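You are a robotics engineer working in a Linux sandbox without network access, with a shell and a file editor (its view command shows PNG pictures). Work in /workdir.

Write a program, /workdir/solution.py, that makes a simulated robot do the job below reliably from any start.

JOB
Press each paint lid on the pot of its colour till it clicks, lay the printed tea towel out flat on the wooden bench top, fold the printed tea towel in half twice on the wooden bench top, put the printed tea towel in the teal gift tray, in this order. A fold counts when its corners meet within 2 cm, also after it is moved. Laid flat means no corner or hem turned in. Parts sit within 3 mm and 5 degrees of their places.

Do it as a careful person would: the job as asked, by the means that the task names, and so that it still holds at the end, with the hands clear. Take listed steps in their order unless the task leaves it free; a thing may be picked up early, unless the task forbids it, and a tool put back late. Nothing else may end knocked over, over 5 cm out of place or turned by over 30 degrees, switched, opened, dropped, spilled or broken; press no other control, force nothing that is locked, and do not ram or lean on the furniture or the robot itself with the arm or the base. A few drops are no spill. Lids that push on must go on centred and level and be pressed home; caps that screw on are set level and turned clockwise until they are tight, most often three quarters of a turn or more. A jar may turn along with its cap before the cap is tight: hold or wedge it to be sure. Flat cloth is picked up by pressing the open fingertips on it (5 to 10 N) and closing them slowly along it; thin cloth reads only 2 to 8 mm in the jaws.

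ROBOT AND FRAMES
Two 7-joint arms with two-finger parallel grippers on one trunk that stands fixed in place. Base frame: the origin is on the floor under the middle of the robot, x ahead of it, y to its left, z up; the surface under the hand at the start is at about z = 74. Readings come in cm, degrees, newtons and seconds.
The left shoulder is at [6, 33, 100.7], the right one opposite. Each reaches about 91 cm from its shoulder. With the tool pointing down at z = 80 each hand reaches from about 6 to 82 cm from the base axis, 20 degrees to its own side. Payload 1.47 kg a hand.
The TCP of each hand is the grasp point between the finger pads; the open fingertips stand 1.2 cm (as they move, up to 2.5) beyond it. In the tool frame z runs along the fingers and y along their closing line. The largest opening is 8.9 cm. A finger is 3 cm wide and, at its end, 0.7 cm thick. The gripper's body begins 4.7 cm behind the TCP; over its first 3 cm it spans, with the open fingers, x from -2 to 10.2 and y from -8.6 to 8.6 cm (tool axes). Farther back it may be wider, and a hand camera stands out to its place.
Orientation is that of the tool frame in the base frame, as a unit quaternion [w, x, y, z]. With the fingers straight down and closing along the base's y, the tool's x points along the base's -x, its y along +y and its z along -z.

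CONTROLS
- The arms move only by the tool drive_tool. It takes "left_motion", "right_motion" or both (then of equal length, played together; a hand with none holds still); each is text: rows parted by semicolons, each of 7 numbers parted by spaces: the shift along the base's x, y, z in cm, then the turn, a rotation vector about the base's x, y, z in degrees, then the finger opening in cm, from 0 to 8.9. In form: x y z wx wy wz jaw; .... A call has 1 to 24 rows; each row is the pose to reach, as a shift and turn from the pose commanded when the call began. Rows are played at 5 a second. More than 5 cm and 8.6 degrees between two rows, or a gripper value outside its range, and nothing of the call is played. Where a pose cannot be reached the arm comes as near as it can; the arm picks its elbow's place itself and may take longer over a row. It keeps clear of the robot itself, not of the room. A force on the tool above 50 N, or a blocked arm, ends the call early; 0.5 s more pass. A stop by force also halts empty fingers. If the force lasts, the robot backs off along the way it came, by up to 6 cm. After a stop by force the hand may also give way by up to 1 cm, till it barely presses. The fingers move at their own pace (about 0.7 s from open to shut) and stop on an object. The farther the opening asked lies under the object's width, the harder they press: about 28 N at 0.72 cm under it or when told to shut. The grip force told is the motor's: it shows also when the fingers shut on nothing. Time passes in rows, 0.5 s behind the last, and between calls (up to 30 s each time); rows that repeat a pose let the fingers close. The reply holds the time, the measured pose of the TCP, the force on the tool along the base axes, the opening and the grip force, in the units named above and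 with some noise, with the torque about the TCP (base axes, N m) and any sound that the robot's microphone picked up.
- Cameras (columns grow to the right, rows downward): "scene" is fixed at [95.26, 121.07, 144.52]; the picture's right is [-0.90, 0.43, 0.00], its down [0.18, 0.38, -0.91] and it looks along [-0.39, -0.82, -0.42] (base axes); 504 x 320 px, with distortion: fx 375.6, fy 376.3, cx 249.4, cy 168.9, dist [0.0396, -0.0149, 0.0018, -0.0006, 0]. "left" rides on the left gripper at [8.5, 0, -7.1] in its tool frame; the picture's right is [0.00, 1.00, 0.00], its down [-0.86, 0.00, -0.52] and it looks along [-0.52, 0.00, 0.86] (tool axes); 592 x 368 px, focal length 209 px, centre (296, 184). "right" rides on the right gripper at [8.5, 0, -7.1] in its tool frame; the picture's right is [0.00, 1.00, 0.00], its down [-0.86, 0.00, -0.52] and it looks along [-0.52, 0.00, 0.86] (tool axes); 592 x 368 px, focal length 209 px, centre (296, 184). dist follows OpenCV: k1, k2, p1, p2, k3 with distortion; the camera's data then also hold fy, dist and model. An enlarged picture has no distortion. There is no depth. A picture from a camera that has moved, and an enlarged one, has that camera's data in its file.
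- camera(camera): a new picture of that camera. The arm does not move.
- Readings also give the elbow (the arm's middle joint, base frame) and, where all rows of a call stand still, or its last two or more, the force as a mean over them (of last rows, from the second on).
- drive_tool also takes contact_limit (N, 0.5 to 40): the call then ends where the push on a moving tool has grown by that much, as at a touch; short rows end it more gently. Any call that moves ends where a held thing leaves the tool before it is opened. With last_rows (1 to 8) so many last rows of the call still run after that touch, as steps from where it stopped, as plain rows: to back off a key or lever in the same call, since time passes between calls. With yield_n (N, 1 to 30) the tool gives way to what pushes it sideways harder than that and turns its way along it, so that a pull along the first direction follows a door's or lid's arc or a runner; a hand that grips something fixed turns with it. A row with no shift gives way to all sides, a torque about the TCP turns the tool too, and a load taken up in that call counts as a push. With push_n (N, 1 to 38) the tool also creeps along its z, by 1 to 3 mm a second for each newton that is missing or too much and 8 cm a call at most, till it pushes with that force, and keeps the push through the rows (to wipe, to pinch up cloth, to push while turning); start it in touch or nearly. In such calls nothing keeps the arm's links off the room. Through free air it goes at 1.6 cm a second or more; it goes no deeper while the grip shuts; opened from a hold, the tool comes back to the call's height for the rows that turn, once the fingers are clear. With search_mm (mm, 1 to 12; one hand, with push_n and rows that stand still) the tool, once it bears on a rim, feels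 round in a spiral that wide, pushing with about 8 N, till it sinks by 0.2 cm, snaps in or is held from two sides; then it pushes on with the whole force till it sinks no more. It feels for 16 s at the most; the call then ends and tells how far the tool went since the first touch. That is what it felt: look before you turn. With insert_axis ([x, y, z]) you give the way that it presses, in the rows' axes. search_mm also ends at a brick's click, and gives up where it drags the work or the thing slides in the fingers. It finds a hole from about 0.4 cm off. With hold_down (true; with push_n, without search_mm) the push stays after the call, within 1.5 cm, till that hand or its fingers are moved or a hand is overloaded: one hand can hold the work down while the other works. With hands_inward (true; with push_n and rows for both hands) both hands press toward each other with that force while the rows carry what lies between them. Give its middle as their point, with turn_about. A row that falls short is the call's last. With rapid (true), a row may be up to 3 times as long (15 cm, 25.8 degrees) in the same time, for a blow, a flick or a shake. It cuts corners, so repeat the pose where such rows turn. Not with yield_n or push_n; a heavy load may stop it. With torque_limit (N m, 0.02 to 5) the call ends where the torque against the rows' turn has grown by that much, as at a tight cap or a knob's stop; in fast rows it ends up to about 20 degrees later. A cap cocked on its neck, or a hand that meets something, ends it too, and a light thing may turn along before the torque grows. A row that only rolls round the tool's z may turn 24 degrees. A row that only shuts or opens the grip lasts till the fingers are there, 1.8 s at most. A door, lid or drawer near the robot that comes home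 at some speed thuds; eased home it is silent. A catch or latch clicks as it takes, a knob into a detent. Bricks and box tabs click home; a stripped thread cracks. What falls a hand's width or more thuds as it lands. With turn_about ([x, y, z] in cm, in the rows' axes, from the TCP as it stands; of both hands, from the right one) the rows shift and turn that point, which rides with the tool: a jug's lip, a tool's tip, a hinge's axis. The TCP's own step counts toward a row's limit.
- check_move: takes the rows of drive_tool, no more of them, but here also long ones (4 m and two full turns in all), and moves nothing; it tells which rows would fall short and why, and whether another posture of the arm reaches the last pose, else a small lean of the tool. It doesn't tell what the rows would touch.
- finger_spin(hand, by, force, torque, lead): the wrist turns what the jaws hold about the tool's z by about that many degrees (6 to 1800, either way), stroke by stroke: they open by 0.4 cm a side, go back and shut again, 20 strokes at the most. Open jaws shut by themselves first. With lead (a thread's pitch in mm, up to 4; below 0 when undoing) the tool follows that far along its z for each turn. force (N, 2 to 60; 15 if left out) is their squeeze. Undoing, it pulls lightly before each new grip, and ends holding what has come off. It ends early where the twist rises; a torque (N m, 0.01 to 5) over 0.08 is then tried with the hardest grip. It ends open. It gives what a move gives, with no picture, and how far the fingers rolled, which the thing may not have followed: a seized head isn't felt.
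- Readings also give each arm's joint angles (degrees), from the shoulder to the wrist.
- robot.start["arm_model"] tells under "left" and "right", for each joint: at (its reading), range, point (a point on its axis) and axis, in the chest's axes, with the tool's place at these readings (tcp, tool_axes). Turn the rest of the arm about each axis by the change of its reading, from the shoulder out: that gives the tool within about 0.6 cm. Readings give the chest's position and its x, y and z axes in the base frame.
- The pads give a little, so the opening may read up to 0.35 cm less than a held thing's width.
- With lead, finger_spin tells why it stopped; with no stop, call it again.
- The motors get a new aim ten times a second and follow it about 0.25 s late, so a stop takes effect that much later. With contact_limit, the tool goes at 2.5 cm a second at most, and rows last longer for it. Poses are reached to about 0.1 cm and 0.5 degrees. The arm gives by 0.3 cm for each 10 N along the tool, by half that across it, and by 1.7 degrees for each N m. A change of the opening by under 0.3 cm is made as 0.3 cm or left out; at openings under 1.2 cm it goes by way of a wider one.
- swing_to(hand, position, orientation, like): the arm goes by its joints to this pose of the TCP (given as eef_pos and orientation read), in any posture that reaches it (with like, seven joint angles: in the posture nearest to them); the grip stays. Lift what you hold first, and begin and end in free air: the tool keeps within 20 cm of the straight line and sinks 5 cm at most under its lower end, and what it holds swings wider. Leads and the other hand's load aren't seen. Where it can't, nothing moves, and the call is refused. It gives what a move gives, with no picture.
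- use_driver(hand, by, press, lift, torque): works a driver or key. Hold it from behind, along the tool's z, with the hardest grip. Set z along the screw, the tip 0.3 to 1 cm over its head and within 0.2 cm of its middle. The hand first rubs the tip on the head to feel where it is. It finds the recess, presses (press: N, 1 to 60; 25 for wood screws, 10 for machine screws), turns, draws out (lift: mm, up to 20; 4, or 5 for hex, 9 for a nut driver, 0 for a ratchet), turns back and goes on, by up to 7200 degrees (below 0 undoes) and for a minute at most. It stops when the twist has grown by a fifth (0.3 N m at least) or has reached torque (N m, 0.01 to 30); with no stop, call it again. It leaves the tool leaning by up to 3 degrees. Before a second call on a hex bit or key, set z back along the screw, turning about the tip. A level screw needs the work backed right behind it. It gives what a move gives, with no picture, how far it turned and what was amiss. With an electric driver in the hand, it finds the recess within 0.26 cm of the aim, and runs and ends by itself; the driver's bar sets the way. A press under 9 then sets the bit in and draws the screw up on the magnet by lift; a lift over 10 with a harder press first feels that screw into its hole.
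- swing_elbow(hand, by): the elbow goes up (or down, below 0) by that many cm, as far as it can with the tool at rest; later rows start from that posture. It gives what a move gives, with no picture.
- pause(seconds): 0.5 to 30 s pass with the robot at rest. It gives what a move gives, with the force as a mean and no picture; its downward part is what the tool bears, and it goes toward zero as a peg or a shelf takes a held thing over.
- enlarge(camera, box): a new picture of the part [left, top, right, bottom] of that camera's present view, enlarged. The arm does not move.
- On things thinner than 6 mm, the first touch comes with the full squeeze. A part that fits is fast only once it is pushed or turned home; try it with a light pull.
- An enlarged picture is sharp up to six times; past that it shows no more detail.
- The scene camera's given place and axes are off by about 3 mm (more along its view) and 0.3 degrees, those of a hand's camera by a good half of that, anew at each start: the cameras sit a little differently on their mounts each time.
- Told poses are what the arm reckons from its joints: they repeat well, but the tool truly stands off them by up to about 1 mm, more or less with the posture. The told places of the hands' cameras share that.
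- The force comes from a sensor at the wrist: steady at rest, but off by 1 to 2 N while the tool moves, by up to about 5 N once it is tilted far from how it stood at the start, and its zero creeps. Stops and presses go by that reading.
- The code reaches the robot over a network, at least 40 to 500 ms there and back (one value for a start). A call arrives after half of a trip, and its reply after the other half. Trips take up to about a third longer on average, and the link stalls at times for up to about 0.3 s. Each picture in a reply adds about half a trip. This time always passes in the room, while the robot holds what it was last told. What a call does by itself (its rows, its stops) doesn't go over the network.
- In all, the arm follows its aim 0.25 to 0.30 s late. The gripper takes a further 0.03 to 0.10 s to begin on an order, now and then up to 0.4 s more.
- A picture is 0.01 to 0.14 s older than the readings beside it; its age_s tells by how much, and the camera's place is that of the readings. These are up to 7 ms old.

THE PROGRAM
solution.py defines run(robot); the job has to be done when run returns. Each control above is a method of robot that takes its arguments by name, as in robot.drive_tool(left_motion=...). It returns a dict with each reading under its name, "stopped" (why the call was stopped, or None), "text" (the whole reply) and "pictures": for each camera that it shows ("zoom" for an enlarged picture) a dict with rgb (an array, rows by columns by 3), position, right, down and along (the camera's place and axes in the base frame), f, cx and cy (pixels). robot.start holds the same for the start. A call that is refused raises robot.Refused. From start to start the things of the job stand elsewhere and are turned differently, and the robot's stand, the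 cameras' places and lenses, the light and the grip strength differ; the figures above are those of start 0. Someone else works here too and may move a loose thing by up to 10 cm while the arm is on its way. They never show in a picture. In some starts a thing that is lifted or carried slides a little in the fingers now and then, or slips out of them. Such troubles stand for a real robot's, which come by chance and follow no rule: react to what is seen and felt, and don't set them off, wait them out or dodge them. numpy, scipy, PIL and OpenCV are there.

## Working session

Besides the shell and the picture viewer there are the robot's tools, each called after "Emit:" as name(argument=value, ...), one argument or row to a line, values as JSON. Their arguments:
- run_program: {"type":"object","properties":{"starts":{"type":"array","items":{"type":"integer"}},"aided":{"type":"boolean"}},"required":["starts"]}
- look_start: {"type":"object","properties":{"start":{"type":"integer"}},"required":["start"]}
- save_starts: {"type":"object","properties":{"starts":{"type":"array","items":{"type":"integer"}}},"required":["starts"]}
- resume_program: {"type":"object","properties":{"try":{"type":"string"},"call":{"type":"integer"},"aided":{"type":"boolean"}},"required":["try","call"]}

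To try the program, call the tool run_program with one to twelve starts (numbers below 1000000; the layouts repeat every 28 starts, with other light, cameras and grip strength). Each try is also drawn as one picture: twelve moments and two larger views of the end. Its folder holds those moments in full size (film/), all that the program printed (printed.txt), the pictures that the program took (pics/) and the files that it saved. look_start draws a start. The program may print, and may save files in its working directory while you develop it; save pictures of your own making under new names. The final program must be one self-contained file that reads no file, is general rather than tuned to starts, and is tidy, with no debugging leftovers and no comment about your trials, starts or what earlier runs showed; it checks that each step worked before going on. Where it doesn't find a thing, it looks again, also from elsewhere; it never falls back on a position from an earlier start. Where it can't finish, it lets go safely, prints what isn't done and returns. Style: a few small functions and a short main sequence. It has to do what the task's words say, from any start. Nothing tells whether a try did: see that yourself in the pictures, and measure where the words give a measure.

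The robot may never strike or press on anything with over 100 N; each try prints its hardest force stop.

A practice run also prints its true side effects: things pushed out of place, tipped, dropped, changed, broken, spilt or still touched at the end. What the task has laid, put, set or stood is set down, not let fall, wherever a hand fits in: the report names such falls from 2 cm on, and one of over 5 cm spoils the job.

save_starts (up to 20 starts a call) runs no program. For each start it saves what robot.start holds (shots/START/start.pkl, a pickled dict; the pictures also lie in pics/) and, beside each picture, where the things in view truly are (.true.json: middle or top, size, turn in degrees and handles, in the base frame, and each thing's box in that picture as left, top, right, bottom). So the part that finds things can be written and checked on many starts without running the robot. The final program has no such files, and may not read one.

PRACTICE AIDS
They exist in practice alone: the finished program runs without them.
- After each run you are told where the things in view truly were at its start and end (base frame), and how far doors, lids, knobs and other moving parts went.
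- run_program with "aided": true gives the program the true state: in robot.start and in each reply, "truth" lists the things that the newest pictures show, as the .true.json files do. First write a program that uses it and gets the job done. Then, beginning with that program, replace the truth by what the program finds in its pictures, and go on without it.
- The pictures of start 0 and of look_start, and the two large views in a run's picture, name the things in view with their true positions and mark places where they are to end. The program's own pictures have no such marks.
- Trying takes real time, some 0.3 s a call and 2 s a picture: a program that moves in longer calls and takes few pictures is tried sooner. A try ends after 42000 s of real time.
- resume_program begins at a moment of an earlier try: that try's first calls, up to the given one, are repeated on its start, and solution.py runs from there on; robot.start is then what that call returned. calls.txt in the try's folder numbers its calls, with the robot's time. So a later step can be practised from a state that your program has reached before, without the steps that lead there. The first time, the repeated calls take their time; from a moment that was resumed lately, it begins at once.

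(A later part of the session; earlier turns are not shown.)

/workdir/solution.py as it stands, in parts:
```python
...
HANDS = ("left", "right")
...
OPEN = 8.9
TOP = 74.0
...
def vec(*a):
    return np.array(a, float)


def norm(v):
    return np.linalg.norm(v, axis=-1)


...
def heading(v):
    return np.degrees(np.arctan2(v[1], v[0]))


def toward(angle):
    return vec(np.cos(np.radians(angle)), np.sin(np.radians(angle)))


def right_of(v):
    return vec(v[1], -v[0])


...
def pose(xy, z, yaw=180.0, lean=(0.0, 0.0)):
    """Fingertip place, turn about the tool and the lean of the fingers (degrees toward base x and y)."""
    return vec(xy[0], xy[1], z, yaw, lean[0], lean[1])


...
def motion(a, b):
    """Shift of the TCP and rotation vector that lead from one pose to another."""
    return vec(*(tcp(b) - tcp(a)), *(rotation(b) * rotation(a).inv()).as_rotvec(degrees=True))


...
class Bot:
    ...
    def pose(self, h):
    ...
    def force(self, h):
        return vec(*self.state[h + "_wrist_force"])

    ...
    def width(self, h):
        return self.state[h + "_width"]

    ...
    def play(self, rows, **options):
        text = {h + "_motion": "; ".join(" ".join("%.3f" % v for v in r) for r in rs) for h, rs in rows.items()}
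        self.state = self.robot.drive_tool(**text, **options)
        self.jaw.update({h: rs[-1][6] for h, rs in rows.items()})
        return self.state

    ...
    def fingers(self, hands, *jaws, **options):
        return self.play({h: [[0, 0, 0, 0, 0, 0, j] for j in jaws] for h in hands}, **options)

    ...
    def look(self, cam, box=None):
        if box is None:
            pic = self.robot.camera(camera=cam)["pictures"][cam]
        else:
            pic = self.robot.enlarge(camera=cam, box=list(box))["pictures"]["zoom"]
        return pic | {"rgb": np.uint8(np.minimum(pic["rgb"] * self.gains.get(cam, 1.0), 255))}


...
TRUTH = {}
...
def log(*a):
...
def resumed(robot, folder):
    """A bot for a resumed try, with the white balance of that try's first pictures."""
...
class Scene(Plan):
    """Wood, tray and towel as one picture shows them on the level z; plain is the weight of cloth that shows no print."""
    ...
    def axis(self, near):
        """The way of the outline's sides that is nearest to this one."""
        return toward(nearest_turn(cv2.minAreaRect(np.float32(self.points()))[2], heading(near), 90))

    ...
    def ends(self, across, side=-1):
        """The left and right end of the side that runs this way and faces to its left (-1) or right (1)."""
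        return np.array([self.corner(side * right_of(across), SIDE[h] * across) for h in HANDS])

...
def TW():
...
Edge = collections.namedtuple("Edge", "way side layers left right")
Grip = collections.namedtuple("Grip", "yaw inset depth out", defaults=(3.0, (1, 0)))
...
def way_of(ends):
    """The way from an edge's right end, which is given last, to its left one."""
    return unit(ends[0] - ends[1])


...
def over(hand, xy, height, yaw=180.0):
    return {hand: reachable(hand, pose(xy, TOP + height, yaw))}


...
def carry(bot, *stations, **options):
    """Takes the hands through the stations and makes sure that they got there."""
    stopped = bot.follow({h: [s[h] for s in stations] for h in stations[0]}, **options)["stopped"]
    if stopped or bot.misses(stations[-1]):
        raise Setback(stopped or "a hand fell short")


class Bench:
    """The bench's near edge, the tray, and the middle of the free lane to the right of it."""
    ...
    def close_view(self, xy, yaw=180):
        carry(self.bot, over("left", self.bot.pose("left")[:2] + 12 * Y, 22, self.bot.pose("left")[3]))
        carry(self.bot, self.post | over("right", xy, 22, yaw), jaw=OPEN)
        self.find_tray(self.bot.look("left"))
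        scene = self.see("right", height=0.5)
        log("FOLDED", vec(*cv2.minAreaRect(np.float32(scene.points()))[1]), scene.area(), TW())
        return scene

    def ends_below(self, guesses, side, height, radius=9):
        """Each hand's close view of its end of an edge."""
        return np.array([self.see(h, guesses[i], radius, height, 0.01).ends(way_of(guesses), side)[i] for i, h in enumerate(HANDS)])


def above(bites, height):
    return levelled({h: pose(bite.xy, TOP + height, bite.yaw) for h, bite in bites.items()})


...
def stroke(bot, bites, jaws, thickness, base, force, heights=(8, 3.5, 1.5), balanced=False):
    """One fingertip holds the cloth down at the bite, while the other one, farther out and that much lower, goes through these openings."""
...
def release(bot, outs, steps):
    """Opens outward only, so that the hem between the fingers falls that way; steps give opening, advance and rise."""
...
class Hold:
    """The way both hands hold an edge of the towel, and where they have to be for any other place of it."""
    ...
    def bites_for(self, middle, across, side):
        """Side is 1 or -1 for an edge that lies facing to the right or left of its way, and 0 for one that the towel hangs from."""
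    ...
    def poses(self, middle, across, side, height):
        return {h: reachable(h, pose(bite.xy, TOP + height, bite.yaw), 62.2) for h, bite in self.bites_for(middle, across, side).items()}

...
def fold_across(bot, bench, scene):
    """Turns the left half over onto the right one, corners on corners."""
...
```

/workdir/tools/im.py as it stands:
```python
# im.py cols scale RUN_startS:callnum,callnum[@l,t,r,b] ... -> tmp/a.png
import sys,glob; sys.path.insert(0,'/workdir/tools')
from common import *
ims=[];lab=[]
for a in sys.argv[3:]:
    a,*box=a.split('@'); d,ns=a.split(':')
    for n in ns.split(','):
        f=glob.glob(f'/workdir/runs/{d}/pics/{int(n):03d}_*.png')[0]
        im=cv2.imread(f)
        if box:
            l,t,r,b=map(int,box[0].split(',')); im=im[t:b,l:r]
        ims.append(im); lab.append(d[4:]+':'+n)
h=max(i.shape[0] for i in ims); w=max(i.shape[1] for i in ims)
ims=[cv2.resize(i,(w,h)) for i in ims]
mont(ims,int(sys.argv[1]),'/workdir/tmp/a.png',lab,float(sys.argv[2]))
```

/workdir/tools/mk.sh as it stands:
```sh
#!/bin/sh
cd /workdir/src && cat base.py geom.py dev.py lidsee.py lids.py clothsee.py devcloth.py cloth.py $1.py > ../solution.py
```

```bash
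cd /workdir
cat > src/e27.py <<'E'

ORDER = [3, 0, 1, 2]
SPINE = Edge(0, -1, 4, Grip(270, 2.6, 6.0), Grip(270, 2.6, 6.0))


def layers():
    return np.array(TRUTH["printed tea towel"]["own_corners"])[ORDER]


def state(bot, tag, tray=True, box=None, cam="left"):
    bot.look(cam, box)
    c = layers()
    r = c - (*c[:, :2].mean(0), 74 + 0.4 * tray)
    r = r[:, [1, 0, 2]] if tray else r * (1, -1, 1)
    log("STATE %-8s" % tag, " ".join("(%4.1f %4.1f %4.1f)" % tuple(p) for p in r), "xy %.1f 3d %.1f" % (norm((c[:, None] - c)[..., :2]).max(), norm(c[:, None] - c).max()),
        "mean", c[:, :2].mean(0), "hand", bot.pose("left")[:3] - (0, 0, 74.4), TRUTH["printed tea towel"]["lies_open"], TRUTH["printed tea towel"]["top_z"])


def lift_spine(bot, bench, scene, edge):
    hold = Hold(edge, scene.ends(scene.axis(toward(edge.way)), edge.side))
    carry(bot, above(hold.bites, 12), jaw=OPEN)
    carry(bot, above({h: bite._replace(xy=bite.xy + 4 * bite.out) for h, bite in hold.bites.items()}, 10), jaw=OPEN)
    hold = Hold(edge, bench.ends_below(hold.ends, edge.side, 1.3))
    hold.opening = edge.right.depth + 1.5
    log("ENDS", 4, *hold.ends, TW())
    stroke(bot, hold.bites, (*np.arange(hold.opening, 1.3, -0.5), 0), 0.43, 0, 12, (5.5, 3, 1.5), True)
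    state(bot, "shut", False, (166, 100, 426, 262))
    state(bot, "shut", False)
    log("HELD", *[bot.width(h) for h in HANDS])
    return hold


def land(bot, bench, hold, path):
    across = bench.tray_way
    far = right_of(across)
    start, angle = hold.ends.mean(0), heading(way_of(hold.ends))
    way = (0, 0, 3), (0, 0, 9), (0, 0.05, 13), (0.1, 0.3, 17), (0.5, 0.7, 18), (1, 1, 18)
    middle = lambda a: bench.tray + far * (a - hold.edge.right.depth) - 1.0 * across
    carry(bot, *(hold.poses(start + (middle(path[0][0]) - start) * gone, toward(angle + (90 - angle) * turned), -1, z) for gone, turned, z in way), step=3.5)
    state(bot, "hung", cam="scene", box=(150, 120, 350, 247))
    state(bot, "hung")
    carry(bot, *(hold.poses(middle(a), across, -1, h + 0.4) for a, h in path), step=1.5)
    state(bot, "down")
    a = path[-1][0]
    release(bot, {h: -far for h in HANDS}, ((1.3, 0, 0), (2.5, 0, 0), (4, 0, 0.3), (4, 0, 2), (4, 0, 4.5)))
    carry(bot, hold.poses(middle(a), across, -1, 9))
    state(bot, "laid")
    bites = hold.bites_for(middle(a), across, -1)
    stroke(bot, {h: b._replace(xy=b.xy - 2.8 * b.out) for h, b in bites.items()}, np.arange(1.3, 7.4, 0.5), -0.25, 1.0, 5, (5, 1.5))
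    bot.play({h: [[0, 0, rise, 0, 0, 0, 7.3] for rise in (1, 3, 7)] for h in HANDS})
    state(bot, "ironed")
    carry(bot, over("right", bot.pose("right")[:2] - 8 * Y, 16, bot.pose("right")[3]))
    carry(bot, over("left", bench.tray + (2, -4), 22, 270) | over("right", (bench.edge + 20, bench.tray[1] - 45), 24, 270), jaw=OPEN)
    state(bot, "intray")
    return Scene(bot.look("left"), TOP + 0.9, (bench.tray - 18, bench.tray + 18), 0.1)


def scan(bot, hand, corner, out, side, yaw, floor, steps):
    spot = lambda s, z: pose(corner + out * (s + 0.7) - side * 2.5, floor + z, yaw)
    carry(bot, {hand: spot(steps[0], 6)}, {hand: spot(steps[0], 2.5)}, jaw=0)
    bot.fingers([hand], 0, 0, 0)
    zero, now = bot.force(hand)[2], spot(steps[0], 2.5)
    last = steps[0]
    c = layers()[:, :2]
    log("SCAN edges", (c - corner) @ out, "z", layers()[:, 2] - floor)
    for s in steps:
        path = [spot(last, 1.2), spot(last, 2.5), spot(s, 2.5), spot(s, 1.2), spot(s, 0.5)] + 3 * [spot(s, -0.05)]
        bot.play({hand: [[*motion(now, p), 0] for p in path]})
        now, last = path[-1], s
        f = bot.force(hand)[2] - zero
        log("PROBE %.1f F %.1f z %.2f" % (s, f, bot.pose(hand)[2] - floor), (bot.pose(hand)[:2] - corner) @ out - 0.7)
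    carry(bot, {hand: spot(last, 6)})


PATH = (13, 13.5), (10.5, 11.5), (5, 7.5), (0.5, 5), (-2.7, 2.8), (-3.6, 1.4), (-3.6, 0.75)


def run(robot):
    try:
        bot = resumed(robot, "042_start552")
        bench = Bench(bot)
        scene = fold_across(bot, bench, bench.close_view(vec(46, -8)))
        state(bot, "bench", False)
        scene = land(bot, bench, lift_spine(bot, bench, scene, SPINE), PATH)
        across = scene.axis(Y)
        far = right_of(across)
        corner = scene.corner(far, across)
        log("CORNER", corner, layers())
        steps = (-4, -2.6, -2.2, -1.8, -1.4, -1.0, -0.6, -0.2)
        scan(bot, "left", corner, far, across, heading(across) + 180, TOP + 0.4, steps)
        state(bot, "probed")
        scan(bot, "left", corner, across, far, heading(across) + 90, TOP + 0.4, steps)
        state(bot, "probed")
    except Exception:
        log(_tb.format_exc())
E
tools/mk.sh e27; python -c "import ast;ast.parse(open('solution.py').read())"
```

```text
(no output)
```

Emit:
resume_program(
  try="042_start552",
  call=131,
  aided=true,
)

```text
start 552: the program ran to its end; ended at 396 s after 95 calls; force stops 0; side effects: none; picture: runs/050_start552/film.png
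truly, at the start (base frame, cm): red paint lid middle [38.6, -46.7, 75.5], turned 157.0 degrees; yellow paint lid middle [27.2, -64.2, 74.6], turned 158.0 degrees; green paint lid middle [45.4, -44.8, 75.3], turned 11.0 degrees; blue paint lid middle [43.3, -54.0, 75.5], turned 9.0 degrees; orange paint lid middle [26.3, -47.2, 75.3], turned -168.0 degrees; black paint lid middle [23.5, -57.1, 74.6], turned -3.0 degrees; printed tea towel middle [62.5, 30.0, 76.0], its own corners [[67.8, 36.0, 74.1], [60.4, 36.1, 74.1], [64.1, 31.7, 74.8], [66.2, 35.6, 75.3]], 21% lying open; wooden bench top top [62.3, -12.8, 74.0], turned 90.0 degrees; towel tray top [34.6, 30.4, 74.4], turned -91.0 degrees; teal gift tray middle [34.6, 30.4, 75.7], turned -91.0 degrees; lid board middle [36.3, -49.8, 74.4], turned -90.0 degrees; paint set middle [55.3, -48.8, 76.1], turned -90.0 degrees
truly, at the end (base frame, cm): red paint lid middle [38.6, -46.7, 75.5], turned 157.0 degrees; yellow paint lid middle [27.2, -64.2, 74.6], turned 158.0 degrees; green paint lid middle [45.4, -44.8, 75.3], turned 11.0 degrees; blue paint lid middle [43.3, -54.0, 75.5], turned 9.0 degrees; orange paint lid middle [26.3, -47.2, 75.3], turned -168.0 degrees; black paint lid middle [23.5, -57.1, 74.6], turned -3.0 degrees; printed tea towel middle [34.6, 29.2, 74.8], its own corners [[43.7, 40.4, 74.5], [44.2, 40.6, 74.9], [41.7, 41.6, 75.4], [44.0, 39.8, 74.5]], 27% lying open; wooden bench top top [62.3, -12.8, 74.0], turned 90.0 degrees; towel tray top [34.6, 30.4, 74.4], turned -91.0 degrees; teal gift tray middle [34.6, 30.4, 75.7], turned -91.0 degrees; lid board middle [36.3, -49.8, 74.4], turned -90.0 degrees; paint set middle [55.3, -48.8, 76.1], turned -90.0 degrees
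```

```bash
cd /workdir; grep -v "^#" runs/050_start552/log.txt | cut -c1-200 | tail -48; ls runs/050_start552/pics | grep png | tail -22 | tr '\n' ' '
```

```text
LOAD [1.0, -3.97, -0.14, 0.6] [0.9, -5.88, -0.14, 0.6]
LOAD [2.7, -5.42, -0.14, 0.48] [2.3, -5.84, -0.14, 0.47]
PRESS
TRAYSEEN [34.28, 30.52] [29.91, 22.83] 88.77 [34.6, 30.4, 74.4] -91.0
FOLDED [26.21, 18.64] 466.76 TW (59.7 -15.0 0.2) (60.3 -15.4 0.6) (60.6 -13.9 1.7) (59.6 -14.9 0.1) xy 1.5 xyz 2.1 open 0.28 top 2.7
STATE bench    (-0.5  0.1  0.1) (-0.4  0.2  0.2) ( 0.2  0.6  0.6) ( 0.5 -0.9  1.7) xy 1.5 3d 2.1 mean [60.05, -14.8] hand [48.22, 32.46, 41.68] 0.28 76.7
ENDS 4 [60.29, 2.49] [34.71, 0.57] TW (59.7 -15.0 0.2) (60.3 -15.4 0.6) (60.6 -13.9 1.7) (59.6 -14.9 0.1) xy 1.5 xyz 2.1 open 0.28 top 2.7
LOAD [0.4, -0.51, 0.52, 0.05] [2.1, 2.28, 0.52, 0.05]
LOAD [6.5, 3.76, 0.52, -0.43] [6.7, 3.92, 0.52, -0.43]
LOAD [9.8, 6.25, 0.46, -0.68] [10.1, 0.27, 0.46, -0.67]
LOAD [11.1, 4.0, 0.41, -0.76] [11.6, -0.84, 0.46, -0.76]
LOAD [10.9, 2.95, 0.37, -0.79] [12.1, -2.08, 0.47, -0.79]
PRESS
AFTER [10.5, -17.08] [11.8, -19.11]
STATE shut     (-0.5  0.2  0.1) (-0.4  0.2  0.2) ( 0.2  0.6  0.7) ( 0.5 -1.0  1.7) xy 1.6 3d 2.2 mean [60.25, -15.4] hand [58.51, -3.7, -0.06] 0.21 78.0
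STATE shut     (-0.5  0.2  0.1) (-0.4  0.2  0.2) ( 0.2  0.6  0.7) ( 0.5 -1.0  1.7) xy 1.6 3d 2.2 mean [60.25, -15.4] hand [58.51, -3.7, -0.06] 0.21 78.0
HELD 1.2 1.32
STATE hung     (-0.9 -0.6  3.2) (-0.0 -0.6  3.9) (-0.0 -0.1  3.4) ( 1.0  1.5  5.7) xy 2.8 3d 3.7 mean [47.45, 40.25] hand [46.9, 39.57, 16.82] 0.06 94.7
STATE hung     (-0.8 -0.6  3.2) ( 0.0 -0.6  3.9) (-0.1 -0.1  3.4) ( 0.9  1.5  5.7) xy 2.7 3d 3.7 mean [47.45, 40.2] hand [46.9, 39.57, 16.82] 0.06 94.7
STATE down     (-0.7  0.6  0.1) ( 0.0  0.2  0.1) ( 0.0  0.7  0.7) ( 0.7 -1.6  2.0) xy 2.6 3d 3.2 mean [43.48, 40.4] hand [30.96, 39.81, 0.77] 0.22 78.8
STATE laid     (-0.7  0.7  0.1) (-0.0  0.3  0.1) (-0.0  0.8  0.7) ( 0.8 -1.7  2.0) xy 2.8 3d 3.4 mean [43.42, 40.42] hand [30.97, 39.82, 8.57] 0.26 77.0
LOAD [3.1, -5.79, -0.3, 1.05] [0.5, 2.62, -0.3, 1.05]
LOAD [4.1, -7.65, -0.3, 0.96] [2.9, -4.27, -0.3, 0.85]
LOAD [4.9, -8.18, -0.3, 0.91] [4.1, -0.66, -0.3, 0.75]
PRESS
STATE ironed   (-0.7  0.8  0.1) (-0.1  0.5  0.1) ( 0.0  1.0  0.6) ( 0.8 -2.1  1.9) xy 3.3 3d 3.7 mean [42.65, 40.5] hand [29.96, 39.86, 6.7] 0.26 76.7
STATE intray   (-0.7  0.8  0.1) (-0.1  0.5  0.1) ( 0.0  1.0  0.6) ( 0.8 -2.1  1.9) xy 3.3 3d 3.7 mean [42.65, 40.5] hand [36.29, 26.49, 21.58] 0.26 76.7
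CORNER [43.49, 40.23] [[43.4, 39.8, 74.5], [43.1, 40.4, 74.5], [43.6, 40.5, 75.0], [40.5, 41.3, 76.3]]
SCAN edges [-0.07, -0.39, 0.1, -3.02] z [0.1, 0.1, 0.6, 1.9]
PROBE -4.0 F 9.4 z 0.40 -3.91
PROBE -2.6 F 9.1 z 0.40 -2.45
PROBE -2.2 F 13.7 z 0.38 -2.07
PROBE -1.8 F 9.8 z 0.38 -1.68
PROBE -1.4 F 9.0 z 0.33 -1.31
PROBE -1.0 F 9.0 z 0.30 -0.94
PROBE -0.6 F 6.8 z 0.29 -0.51
PROBE -0.2 F 8.4 z 0.27 -0.1
STATE probed   (-0.8  0.7  0.1) (-0.1  0.3  0.1) ( 0.0  0.8  0.5) ( 0.8 -1.7  1.3) xy 2.9 3d 3.1 mean [43.03, 40.58] hand [43.8, 37.7, 5.69] 0.26 76.7
SCAN edges [-0.43, 0.26, 0.38, 1.09] z [0.1, 0.1, 0.5, 1.3]
PROBE -4.0 F 10.1 z 0.38 -3.94
PROBE -2.6 F 10.0 z 0.40 -2.55
PROBE -2.2 F 11.8 z 0.41 -2.12
PROBE -1.8 F 10.3 z 0.41 -1.78
PROBE -1.4 F 9.8 z 0.39 -1.35
PROBE -1.0 F 11.6 z 0.40 -0.94
PROBE -0.6 F 10.0 z 0.36 -0.54
PROBE -0.2 F 14.1 z 0.30 -0.17
STATE probed   (-0.8  0.6  0.1) (-0.2  0.3  0.1) ( 0.0  0.8  0.5) ( 1.0 -1.7  1.0) xy 2.9 3d 3.1 mean [43.4, 40.6] hand [40.9, 40.79, 5.63] 0.27 76.7
186_left.png 187_right.png 189_left.png 190_right.png 191_zoom.png 192_zoom.png 203_left.png 204_right.png 205_left.png 208_left.png 209_right.png 218_zoom.png 219_left.png 221_zoom.png 222_left.png 225_left.png 228_left.png 235_left.png 239_left.png 240_left.png 253_left.png 266_left.png 
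```

```bash
cd /workdir; python tools/im.py 2 1.0 050_start552:218,221,225,228,235,239
```

```text
(no output)
```

View /workdir/tmp/a.png

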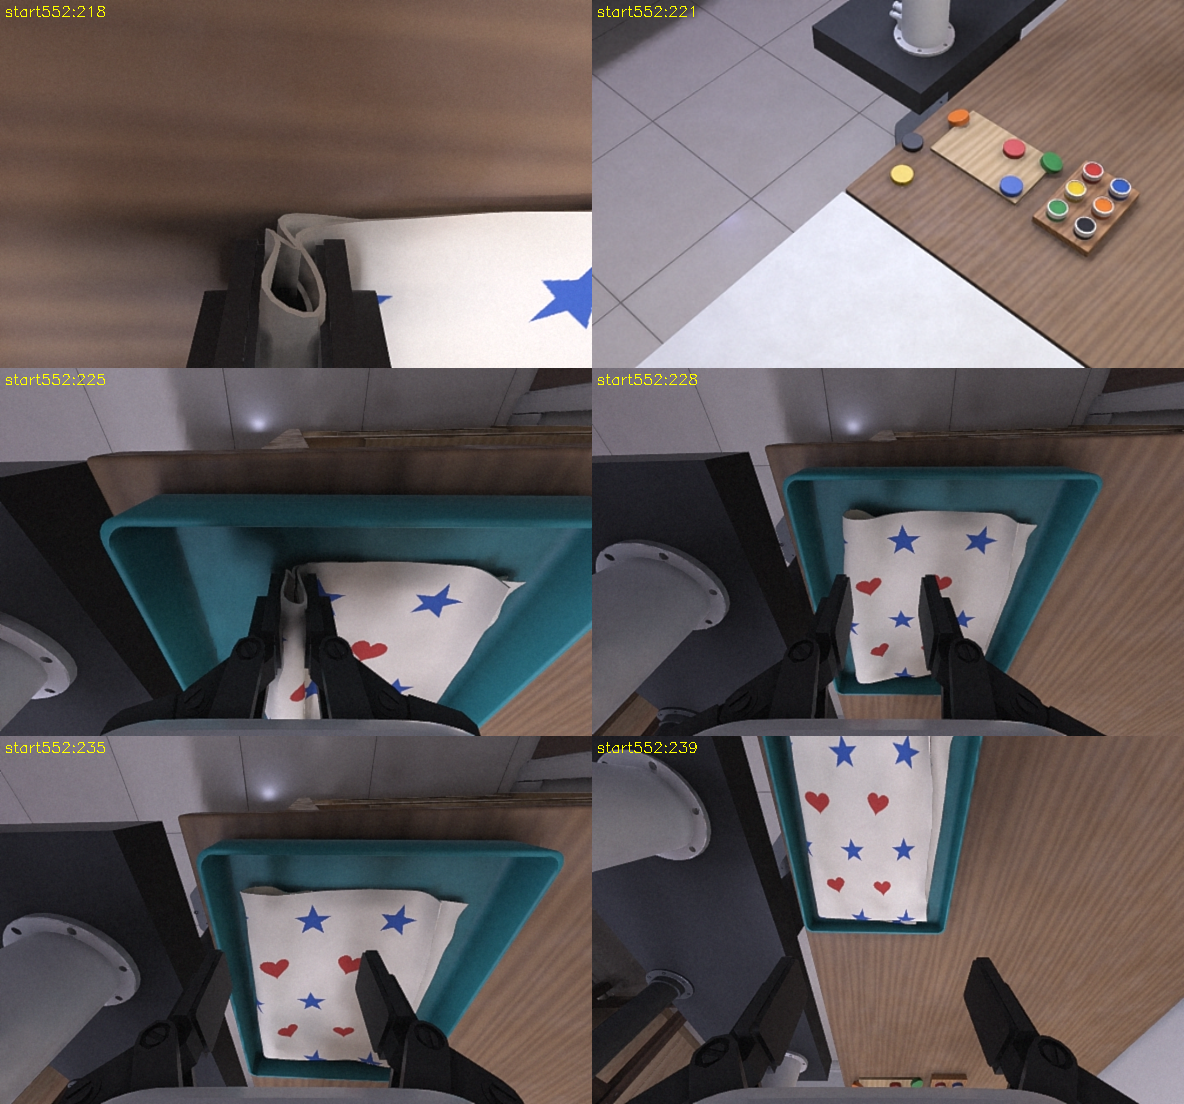

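```bash
cd /workdir; awk '/^ENDS 4/{f=1} f' runs/050_start552/log.txt | grep "^#" | cut -c1-230 | head -30; cat tmp/d9.py | head -40
```

```text
#44 [146] t=309.0  l n=4 [57.94, 0.21, 75.02, 184.36, 0.02, -3.44] F[0.0, -0.3, -0.2] w7.48 j7=51 | r n=4 [37.44, -1.37, 75.06, 184.24, 0.01, -3.33] F[-0.5, 0.1, 0.1] w7.48 j7=41 |   
#45 [151] t=310.5  l n=4 [57.94, 0.04, 73.59, 184.36, 0.37, -3.77] F[0.0, -0.2, 0.2] w7.48 j7=51 | r n=4 [37.49, -1.52, 73.55, 184.24, 0.48, -3.54] F[-0.6, -0.5, 2.2] w7.48 j7=41 |   
#46 [156] t=311.5  l n=1 [57.94, -0.05, 73.5, 184.24, 0.36, -3.54] F[-2.0, 1.1, 6.3] w7.60 j7=52 | r n=1 [37.48, -1.33, 73.43, 184.24, 0.47, -3.31] F[-2.0, 0.1, 6.8] w7.63 j7=41 |   
#47 [160] t=312.4  l n=1 [57.96, -0.09, 73.45, 184.47, 0.36, -3.31] F[-3.1, 2.0, 9.6] w7.68 j7=52 | r n=1 [37.48, -1.34, 73.38, 184.36, 0.46, -2.96] F[-2.2, 0.8, 10.2] w7.68 j7=41 |   
#48 [167] t=313.6  l n=1 [57.97, -0.08, 73.42, 184.36, 0.45, -2.85] F[-3.7, 1.7, 10.9] w7.72 j7=52 | r n=1 [37.47, -1.29, 73.32, 184.47, 0.57, -2.84] F[-2.7, 0.1, 11.7] w7.75 j7=41 |   
#49 [172] t=314.5  l n=1 [57.98, -0.08, 73.41, 184.36, 0.44, -2.62] F[-3.5, 1.7, 10.7] w7.72 j7=52 | r n=1 [37.48, -1.31, 73.32, 184.47, 0.57, -2.73] F[-2.8, 0.2, 12.2] w7.75 j7=41 |   
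#50 [199] t=318.6  l n=14 [58.51, -3.7, 74.34, 184.48, 1.05, -6.38] F[-1.1, 2.7, 10.3] w1.20 j7=52 | r n=14 [38.04, -4.74, 74.28, 184.25, 1.4, -6.84] F[0.2, 3.3, 11.9] w1.32 j7=43 |   
#51 [201] PIC 20 left [166, 100, 426, 262] [[59.9, -15.6, 74.2], [60.5, -16.0, 74.7], [60.8, -14.4, 75.7], [59.8, -15.6, 74.1]] 0.21 78.0
#52 [205] PIC 21 left [[59.9, -15.6, 74.2], [60.5, -16.0, 74.7], [60.8, -14.4, 75.7], [59.8, -15.6, 74.1]] 0.21 78.0
#53 [233] t=323.9  l n=20 [46.9, 39.57, 91.22, 269.6, -0.57, -0.08] F[0.3, -1.2, -0.5] w1.08 j7=79 | r n=20 [47.01, 18.68, 91.3, 270.32, 0.57, -0.4] F[-0.4, 1.2, 0.0] w1.20 j7=-39 |   
#54 [234] PIC 22 scene [150, 120, 350, 247] [[46.8, 40.2, 78.3], [47.3, 40.2, 77.8], [48.9, 41.2, 80.1], [46.8, 39.4, 77.6]] 0.06 94.7
#55 [236] PIC 23 left [[46.8, 40.2, 78.3], [47.3, 40.1, 77.8], [48.9, 41.1, 80.1], [46.8, 39.4, 77.6]] 0.06 94.7
#56 [263] t=329.4  l n=21 [30.96, 39.81, 75.17, 269.11, 0.16, -0.16] F[-0.4, -0.2, 1.0] w1.08 j7=68 | r n=21 [30.44, 19.31, 75.26, 268.7, -0.08, -0.24] F[-0.6, -0.3, 2.1] w1.20 j7=-24 |   
#57 [265] PIC 24 left [[43.7, 40.4, 74.5], [44.2, 40.4, 75.1], [41.9, 41.1, 76.4], [44.1, 39.7, 74.5]] 0.22 78.8
#58 [274] t=331.4  l n=5 [28.85, 39.86, 79.66, 269.03, 0.16, -0.16] F[0.2, -0.1, -0.3] w3.96 j7=67 | r n=5 [28.42, 19.32, 79.64, 268.7, -0.17, -0.32] F[-0.2, 0.2, -0.1] w3.96 j7=-22 |   
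#59 [275] t=332.5  l n=1 [30.97, 39.82, 82.97, 268.54, -0.24, 0.08] F[0.1, -0.1, -0.2] w3.96 j7=68 | r n=1 [30.53, 19.37, 83.03, 268.7, -0.24, 0.25] F[-0.2, 0.3, -0.1] w3.96 j7=-24 |   
#60 [275] PIC 25 left [[43.7, 40.4, 74.5], [44.2, 40.4, 75.1], [41.7, 41.2, 76.4], [44.1, 39.7, 74.5]] 0.26 77.0
#61 [277] t=334.3  l n=3 [33.03, 39.81, 76.49, 269.02, -8.6, -0.09] F[0.3, -0.2, 0.0] w1.24 j7=75 | r n=3 [32.52, 19.31, 76.32, 268.54, -8.44, -0.05] F[0.1, 0.6, -0.7] w1.24 j7=-33 |   
#62 [281] t=335.8  l n=4 [33.08, 39.79, 75.06, 268.54, -8.11, 0.27] F[-0.4, -0.2, 3.1] w1.20 j7=76 | r n=4 [32.57, 19.37, 75.09, 269.19, -8.76, 0.22] F[0.4, 0.3, -0.2] w1.24 j7=-34 |   
#63 [285] t=336.8  l n=1 [33.17, 39.79, 75.01, 268.46, -7.94, 0.27] F[-0.2, -0.5, 4.1] w1.24 j7=76 | r n=1 [32.61, 19.41, 75.0, 269.19, -8.68, 0.3] F[0.0, 0.2, 2.2] w1.24 j7=-34 |   
#64 [290] t=337.7  l n=1 [33.15, 39.8, 75.0, 268.46, -7.94, 0.27] F[0.1, -0.7, 4.9] w1.24 j7=76 | r n=1 [32.62, 19.42, 74.98, 269.19, -8.68, 0.3] F[0.0, -0.5, 3.4] w1.24 j7=-34 |   
#65 [307] t=341.1  l n=13 [30.21, 39.9, 74.25, 268.54, -1.62, 0.02] F[1.6, -0.6, 3.2] w7.32 j7=69 | r n=13 [29.77, 19.45, 74.25, 268.87, -2.02, 0.26] F[1.2, 0.6, 3.6] w7.36 j7=-26 |   
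#66 [314] t=342.4  l n=3 [29.96, 39.86, 81.1, 268.7, -1.86, -0.06] F[0.3, -0.2, -0.2] w7.25 j7=68 | r n=3 [29.58, 19.38, 80.95, 269.11, -2.19, 0.1] F[-0.2, -0.2, -0.3] w7.32 j7=-26 |   
#67 [314] PIC 26 left [[43.1, 40.4, 74.5], [43.6, 40.5, 75.0], [40.5, 41.3, 76.3], [43.4, 39.8, 74.5]] 0.26 76.7
#68 [315] t=344.2  r n=3 [29.6, 11.39, 90.07, 269.03, 0.0, 0.0] F[-0.4, 0.3, 0.2] w7.32 j7=-27 |   
#69 [317] t=347.1  l n=7 [36.29, 26.49, 95.98, 269.84, 0.08, -0.08] F[0.2, -0.3, 0.0] w8.83 j7=89 | r n=7 [41.79, -14.34, 98.0, 270.0, -0.08, -0.08] F[-0.4, 0.0, -0.1] w8.88 j7=-57 |   
#70 [318] PIC 27 left [[43.1, 40.4, 74.5], [43.6, 40.5, 75.0], [40.5, 41.3, 76.3], [43.4, 39.8, 74.5]] 0.26 76.7
#71 [318] PIC 28 left [[43.1, 40.4, 74.5], [43.6, 40.5, 75.0], [40.5, 41.3, 76.3], [43.4, 39.8, 74.5]] 0.26 76.7
#72 [319] t=349.7  l n=6 [40.13, 37.86, 76.85, 268.22, -0.08, 0.24] F[0.4, -0.1, 0.0] w0.00 j7=79 |   
#73 [320] t=351.0  l n=3 [40.06, 37.86, 76.88, 268.22, 0.08, 0.24] F[0.2, 0.0, -0.1] w0.00 j7=78 |   
import re,glob,numpy as np,sys
def tw(l): return np.array([list(map(float,t.split())) for t in re.findall(r'\(([-\d. ]+)\)',l.split('TW')[1].split('xy')[0])])
for d in sorted(glob.glob('/workdir/runs/03[04]_start*')+glob.glob('/workdir/runs/047_start*')):
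    L=open(d+'/log.txt').read().split('\n'); o=None; e=None
    for i,l in enumerate(L):
        if l.startswith('VIEW_flat') and l.split()[2]=='True':
            c=tw(l); m=c.mean(0); o=[int(np.argmax((c-m)[:,:2]@v)) for v in ((1,-1),(-1,-1),(-1,1),(1,1))]
        if l.startswith('ENDS'): e=l if l.startswith('ENDS 4') else None; sh=None; rows=[]
        if e and ' r n=' in l and l.startswith('#'): rows.append(l)
        if l.startswith('SHUT'): sh=l
        if l.startswith('LOAD'): ld=l
        if l.startswith('PRESS') and e: pr=rows[-1]
        if l.startswith('HELD') and e and o:
            c=tw(l)[o]; c0=tw(e)[o]
            m=re.search(r' r n=\d+ (\[.*?\]) F(\[.*?\]) w([\d.]+)',pr); p=np.array(eval(m.group(1))); F=eval(m.group(2)); w=float(m.group(3))
            u=np.array([np.cos(np.radians(p[3]+90)),np.sin(np.radians(p[3]+90))]); u*=-np.sign(u[1]); a=np.array([-u[1],u[0]])
            pin=p[:2]-u*w/2
            s=tw(sh)[o] if sh else c0*0
            print(d[-12:].replace('start',''),e.split()[2][:3],'held',''.join('1' if z>4 else '-' for z in c[:,2]),'out',((c0[:,:2]-pin)@u).round(1),'al',((c0[:,:2]-pin)@a).round(1),'z',c0[:,2],'F%.0f tilt %.1f z%.2f'%(F[2],p[5],p[2]-74),'L1 shut',((s[0,:2]-c0[0,:2])@u).round(1),s[0,2],l.split()[3],ld.split(']')[1] if '047' in d else '')
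```

```bash
cd /workdir; cat > tmp/d10.py <<'E'
import re,glob,numpy as np,sys
def tw(l): return np.array([list(map(float,t.split())) for t in re.findall(r'\(([-\d. ]+)\)',l.split('TW')[1].split('xy')[0])])
def f(v): return '('+' '.join('%4.1f'%x for x in v)+')'
for d in sorted(sum((glob.glob(f'/workdir/runs/{r}_start*') for r in sys.argv[1].split(',')),[])):
    L=open(d+'/log.txt').read().split('\n'); o=None; tray=False; last=None
    for i,l in enumerate(L):
        if l.startswith('VIEW_flat'):
            tray=False
            if l.split()[2]=='True':
                c=tw(l); m=c.mean(0); o=[int(np.argmax((c-m)[:,:2]@v)) for v in ((1,-1),(-1,-1),(-1,1),(1,1))]
        if l.startswith(('ENDS 4','SHUT')): last=(last or [])[-1:]+[l]
        if l.startswith('HUNG') and o:
            c=tw(l)[o]
            tray=np.linalg.norm(c[:,None]-c,axis=-1).max()<6
            if tray:
                print(d[-12:],[x for x in L[:i] if x.startswith('HELD')][-1][:22])
                for x in last:
                    c=tw(x)[o]; r=(c-np.r_[c[:,:2].mean(0),0])*(1,-1,1)
                    print('    %-6s'%x.split()[0],' '.join(f(p) for p in r),'xy %.1f 3d %.1f'%(np.linalg.norm((c[:,None]-c)[...,:2],axis=-1).max(),np.linalg.norm(c[:,None]-c,axis=-1).max()))
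        if tray and l.startswith(('DOWN','LOOSE','INTRAY','CORNERS')) and 'TW (' in l:
            c=tw(l)[o]; r=(c-np.r_[c[:,:2].mean(0),0.4])[:,[1,0,2]]*(-1,-1,1)
            print('    %-6s'%l.split()[0],' '.join(f(p) for p in r),'xy %.1f 3d %.1f'%(np.linalg.norm((c[:,None]-c)[...,:2],axis=-1).max(),np.linalg.norm(c[:,None]-c,axis=-1).max()))
E
python tmp/d10.py 047,034,030
```

```text
030_start225 HELD True 0.4 0.44 [41
    ENDS   ( 0.6  0.3  0.1) ( 0.1  0.2  0.3) (-0.0  0.7  1.2) (-0.6 -1.2  1.0) xy 1.9 3d 2.1
    DOWN   ( 0.3  0.1  1.6) ( 0.1  0.0  2.0) (-0.1 -0.1  3.1) (-0.3 -0.1  1.9) xy 0.6 3d 1.6
    LOOSE  ( 0.1  0.1  0.1) (-0.1  0.3  0.2) ( 0.2  0.6  1.3) (-0.3 -1.0  1.1) xy 1.7 3d 1.7
030_start249 HELD True 0.36 0.28 [4
    ENDS   ( 0.2  0.6  0.4) (-0.0  0.2  0.7) ( 0.6  0.2  0.9) (-0.7 -0.9  1.0) xy 1.7 3d 1.8
    DOWN   ( 0.9  0.7  0.1) (-0.6  0.3  1.9) (-0.0 -0.5  2.2) (-0.2 -0.4  1.7) xy 1.6 3d 2.6
    LOOSE  (-0.0 -0.3  0.1) (-0.3  1.2  1.2) ( 0.6  0.2  1.1) (-0.1 -1.2  1.0) xy 2.4 3d 2.4
030_start272 HELD True 0.38 0.38 [3
    ENDS   ( 0.4 -0.1  0.4) ( 0.8  0.4  1.5) (-0.1  0.4  1.7) (-1.0 -0.8  1.0) xy 2.2 3d 2.2
    DOWN   ( 0.4  0.7  0.8) ( 0.4 -0.1  2.1) (-0.5 -0.2  3.7) (-0.1 -0.3  2.5) xy 1.3 3d 3.2
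    LOOSE  ( 0.3 -0.5  0.1) ( 0.4 -0.0  0.5) (-0.3  1.0  1.7) (-0.3 -0.4  1.2) xy 1.6 3d 2.3
034_start284 HELD True 0.49 0.42 [3
    ENDS   ( 1.1 -0.1  0.6) ( 0.7  0.1  1.2) (-0.6  0.1  1.6) (-1.2 -0.2  1.5) xy 2.3 3d 2.5
    SHUT   ( 0.6 -0.1  1.2) ( 0.6 -0.0  2.5) (-0.3  0.1  2.8) (-0.9  0.1  2.6) xy 1.5 3d 2.1
    DOWN   ( 0.3  0.1  1.9) ( 0.6  0.0  3.1) (-0.4 -0.1  3.3) (-0.6 -0.2  3.1) xy 1.2 3d 1.6
    LOOSE  ( 0.4 -0.6  1.1) ( 0.7  0.5  2.1) (-0.3  0.2  2.5) (-0.7 -0.1  2.5) xy 1.5 3d 1.8
034_start293 HELD True 0.36 0.4 [35
    ENDS   (-0.2  0.3  0.2) ( 0.8 -0.3  0.8) (-0.4  1.2  0.6) (-0.1 -1.3  0.7) xy 2.5 3d 2.5
    SHUT   (-0.1 -0.0  0.3) ( 0.4 -0.0  1.4) (-0.2  0.1  1.5) ( 0.0 -0.1  1.4) xy 0.6 3d 1.2
    DOWN   (-0.1  0.1  0.8) ( 0.1  0.0  2.0) (-0.2  0.0  2.1) ( 0.1 -0.2  1.9) xy 0.4 3d 1.3
    LOOSE  (-0.3  0.5  1.1) ( 0.4 -0.4  1.8) (-0.2  0.6  1.3) ( 0.1 -0.7  1.8) xy 1.3 3d 1.4
034_start305 HELD True 1.05 0.41 [3
    ENDS   ( 0.6  0.4  0.6) (-0.0 -0.1  0.6) (-0.2  0.6  1.0) (-0.2 -0.9  0.9) xy 1.5 3d 1.6
    SHUT   ( 0.4 -0.1  0.5) ( 0.0 -0.0  0.9) (-1.3  0.2  1.8) ( 0.8 -0.1  1.8) xy 2.1 3d 2.2
    DOWN   ( 0.6  0.0  1.0) (-0.0 -0.0  1.5) (-1.4  0.0  2.4) ( 1.0 -0.0  2.4) xy 2.4 3d 2.4
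    LOOSE  ( 0.7 -0.4  0.8) (-0.8 -0.3  0.9) (-0.7  1.0  1.0) ( 0.8 -0.4  1.0) xy 2.1 3d 2.1
047_start584 HELD True 0.32 0.56 [3
    ENDS   (-0.0  0.6  0.1) (-0.8 -0.2  0.3) ( 0.9  0.3  1.3) ( 0.1 -0.6  0.6) xy 1.8 3d 2.0
    SHUT   (-0.2  0.1  0.2) (-1.1 -0.2  1.4) ( 0.7  0.1  2.9) ( 0.6 -0.1  3.1) xy 1.8 3d 3.0
    DOWN   (-0.4  0.1  0.7) (-1.1 -0.1  2.0) ( 0.6  0.1  3.4) ( 0.9 -0.1  3.7) xy 2.0 3d 3.3
    LOOSE  (-0.4  0.1  0.1) (-1.1 -0.9  0.9) ( 0.8  0.7  0.9) ( 0.7  0.0  0.4) xy 2.5 3d 2.5
    INTRAY (-0.4  0.4  0.1) (-1.3 -1.0  0.6) ( 0.8  0.8  0.9) ( 0.8 -0.3  0.4) xy 2.8 3d 2.8
047_start585 HELD True 0.36 0.28 [4
    ENDS   ( 0.4 -0.4  0.1) (-1.2 -0.1  0.5) (-0.1  0.5  1.1) ( 1.0 -0.0  1.3) xy 2.2 3d 2.3
    SHUT   ( 0.2 -0.1  0.1) (-1.3  0.1  1.1) ( 0.2  0.1  2.7) ( 1.1 -0.1  2.9) xy 2.4 3d 3.0
    DOWN   ( 0.5  0.1  1.1) (-2.3  0.3  2.3) ( 0.3 -0.1  3.6) ( 1.5 -0.2  3.8) xy 3.8 3d 4.1
    LOOSE  ( 0.3 -0.9  0.1) (-2.0 -0.3  0.6) ( 0.3  0.6  0.6) ( 1.4  0.5  0.7) xy 3.5 3d 3.5
    INTRAY ( 0.2 -0.8  0.1) (-2.1 -0.1  0.2) ( 0.3  0.6  0.3) ( 1.5  0.5  0.7) xy 3.6 3d 3.7
047_start587 HELD True 0.31 0.43 [4
    ENDS   (-0.3  0.5  0.2) (-0.1  0.2  1.2) ( 0.9 -0.0  1.7) (-0.5 -0.7  1.2) xy 1.6 3d 2.0
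    SHUT   (-0.3  0.0  0.1) (-0.1  0.2  1.3) ( 0.9  0.2  2.9) (-0.5 -0.6  2.6) xy 1.6 3d 3.1
    DOWN   (-0.4  0.0  0.9) (-0.3  0.0  2.0) ( 0.9  0.0  3.6) (-0.3 -0.2  3.1) xy 1.3 3d 3.0
    LOOSE  (-0.6 -0.7  0.1) (-0.7  0.4  0.9) ( 1.2  0.8  1.6) ( 0.1 -0.6  1.6) xy 2.3 3d 2.8
    INTRAY (-0.7 -1.0  0.1) (-0.6  0.9  0.2) ( 1.2  0.9  0.5) ( 0.2 -0.6  0.8) xy 2.7 3d 2.7
047_start587 HELD True 0.4 0.84 [37
    ENDS   (-0.8  0.6  0.1) ( 0.0 -0.5  0.8) ( 0.0  0.3  1.6) ( 0.8 -0.4  3.2) xy 1.9 3d 3.6
    SHUT   (-1.0 -0.0  0.1) ( 0.4 -0.2  0.7) (-0.4  0.1  2.2) ( 1.1  0.2  3.7) xy 2.1 3d 4.2
    DOWN   (-0.8 -0.1  0.3) ( 0.2 -0.0  1.2) (-0.4 -0.0  3.2) ( 0.9  0.1  4.4) xy 1.7 3d 4.4
    LOOSE  (-0.9 -0.5  0.1) (-0.1 -0.3  0.6) (-0.2  0.5  1.2) ( 1.1  0.2  2.8) xy 2.1 3d 3.4
    INTRAY (-0.9 -0.6  0.1) ( 0.0 -0.5  0.5) (-0.2  0.8  0.9) ( 1.0  0.2  1.3) xy 2.1 3d 2.4
047_start589 HELD True 0.48 0.36 [4
    ENDS   ( 0.1 -0.2  0.1) (-0.4 -0.6  0.3) ( 0.8  0.2  1.4) (-0.5  0.4  1.3) xy 1.4 3d 1.8
    SHUT   ( 0.2  0.0  0.2) (-0.8  0.0  1.3) ( 0.8 -0.1  3.0) (-0.2  0.0  3.2) xy 1.5 3d 3.0
    DOWN   ( 0.2  0.0  0.7) (-0.9  0.0  1.9) ( 0.7  0.0  3.4) (-0.0 -0.2  3.6) xy 1.6 3d 2.9
    LOOSE  (-0.4 -0.5  0.1) (-0.9 -0.4  1.1) ( 1.0  0.3  1.8) ( 0.2  0.5  2.2) xy 2.0 3d 2.4
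    INTRAY (-0.3 -0.8  0.2) (-0.9 -0.4  0.5) ( 0.9  0.4  0.6) ( 0.1  0.7  1.0) xy 2.0 3d 2.0
047_start608 HELD True 0.33 0.33 [3
    ENDS   ( 0.5  0.2  0.5) (-0.0 -0.3  0.8) (-0.2  0.6  0.9) (-0.1 -0.6  1.0) xy 1.2 3d 1.2
    SHUT   ( 0.3 -0.1  0.6) ( 0.0 -0.1  0.7) (-0.5  0.2  2.3) ( 0.1 -0.0  2.4) xy 0.9 3d 1.9
    DOWN   ( 0.3  0.1  1.2) (-0.1 -0.0  1.4) (-0.6 -0.0  2.9) ( 0.3 -0.1  3.0) xy 0.9 3d 1.9
    LOOSE  ( 0.2 -0.6  0.5) ( 0.0 -0.6  0.7) (-0.5  0.6  1.3) ( 0.2  0.7  1.5) xy 1.4 3d 1.6
    INTRAY ( 0.2 -0.6  0.2) (-0.0 -0.7  0.4) (-0.4  0.6  0.8) ( 0.3  0.8  0.8) xy 1.5 3d 1.6
047_start613 HELD True 0.32 0.53 [4
    ENDS   ( 0.1 -0.0  0.1) (-0.6 -0.2  1.1) ( 0.3  0.8  1.7) ( 0.1 -0.4  1.8) xy 1.3 3d 1.8
    SHUT   ( 0.2 -0.1  0.1) (-1.1  0.0  1.6) ( 0.4  0.0  2.2) ( 0.6  0.0  3.2) xy 1.7 3d 3.1
    DOWN   ( 0.1  0.1  0.7) (-1.2 -0.0  2.2) ( 0.3 -0.0  2.8) ( 0.7 -0.1  3.8) xy 1.9 3d 3.2
    LOOSE  (-0.1 -0.3  0.1) (-0.9 -0.5  1.8) ( 0.4  0.9  2.1) ( 0.7 -0.1  2.0) xy 1.9 3d 2.4
    INTRAY (-0.2 -0.5  0.1) (-0.6 -0.2  0.8) ( 0.4  1.0  0.9) ( 0.5 -0.3  1.0) xy 1.6 3d 1.8
```

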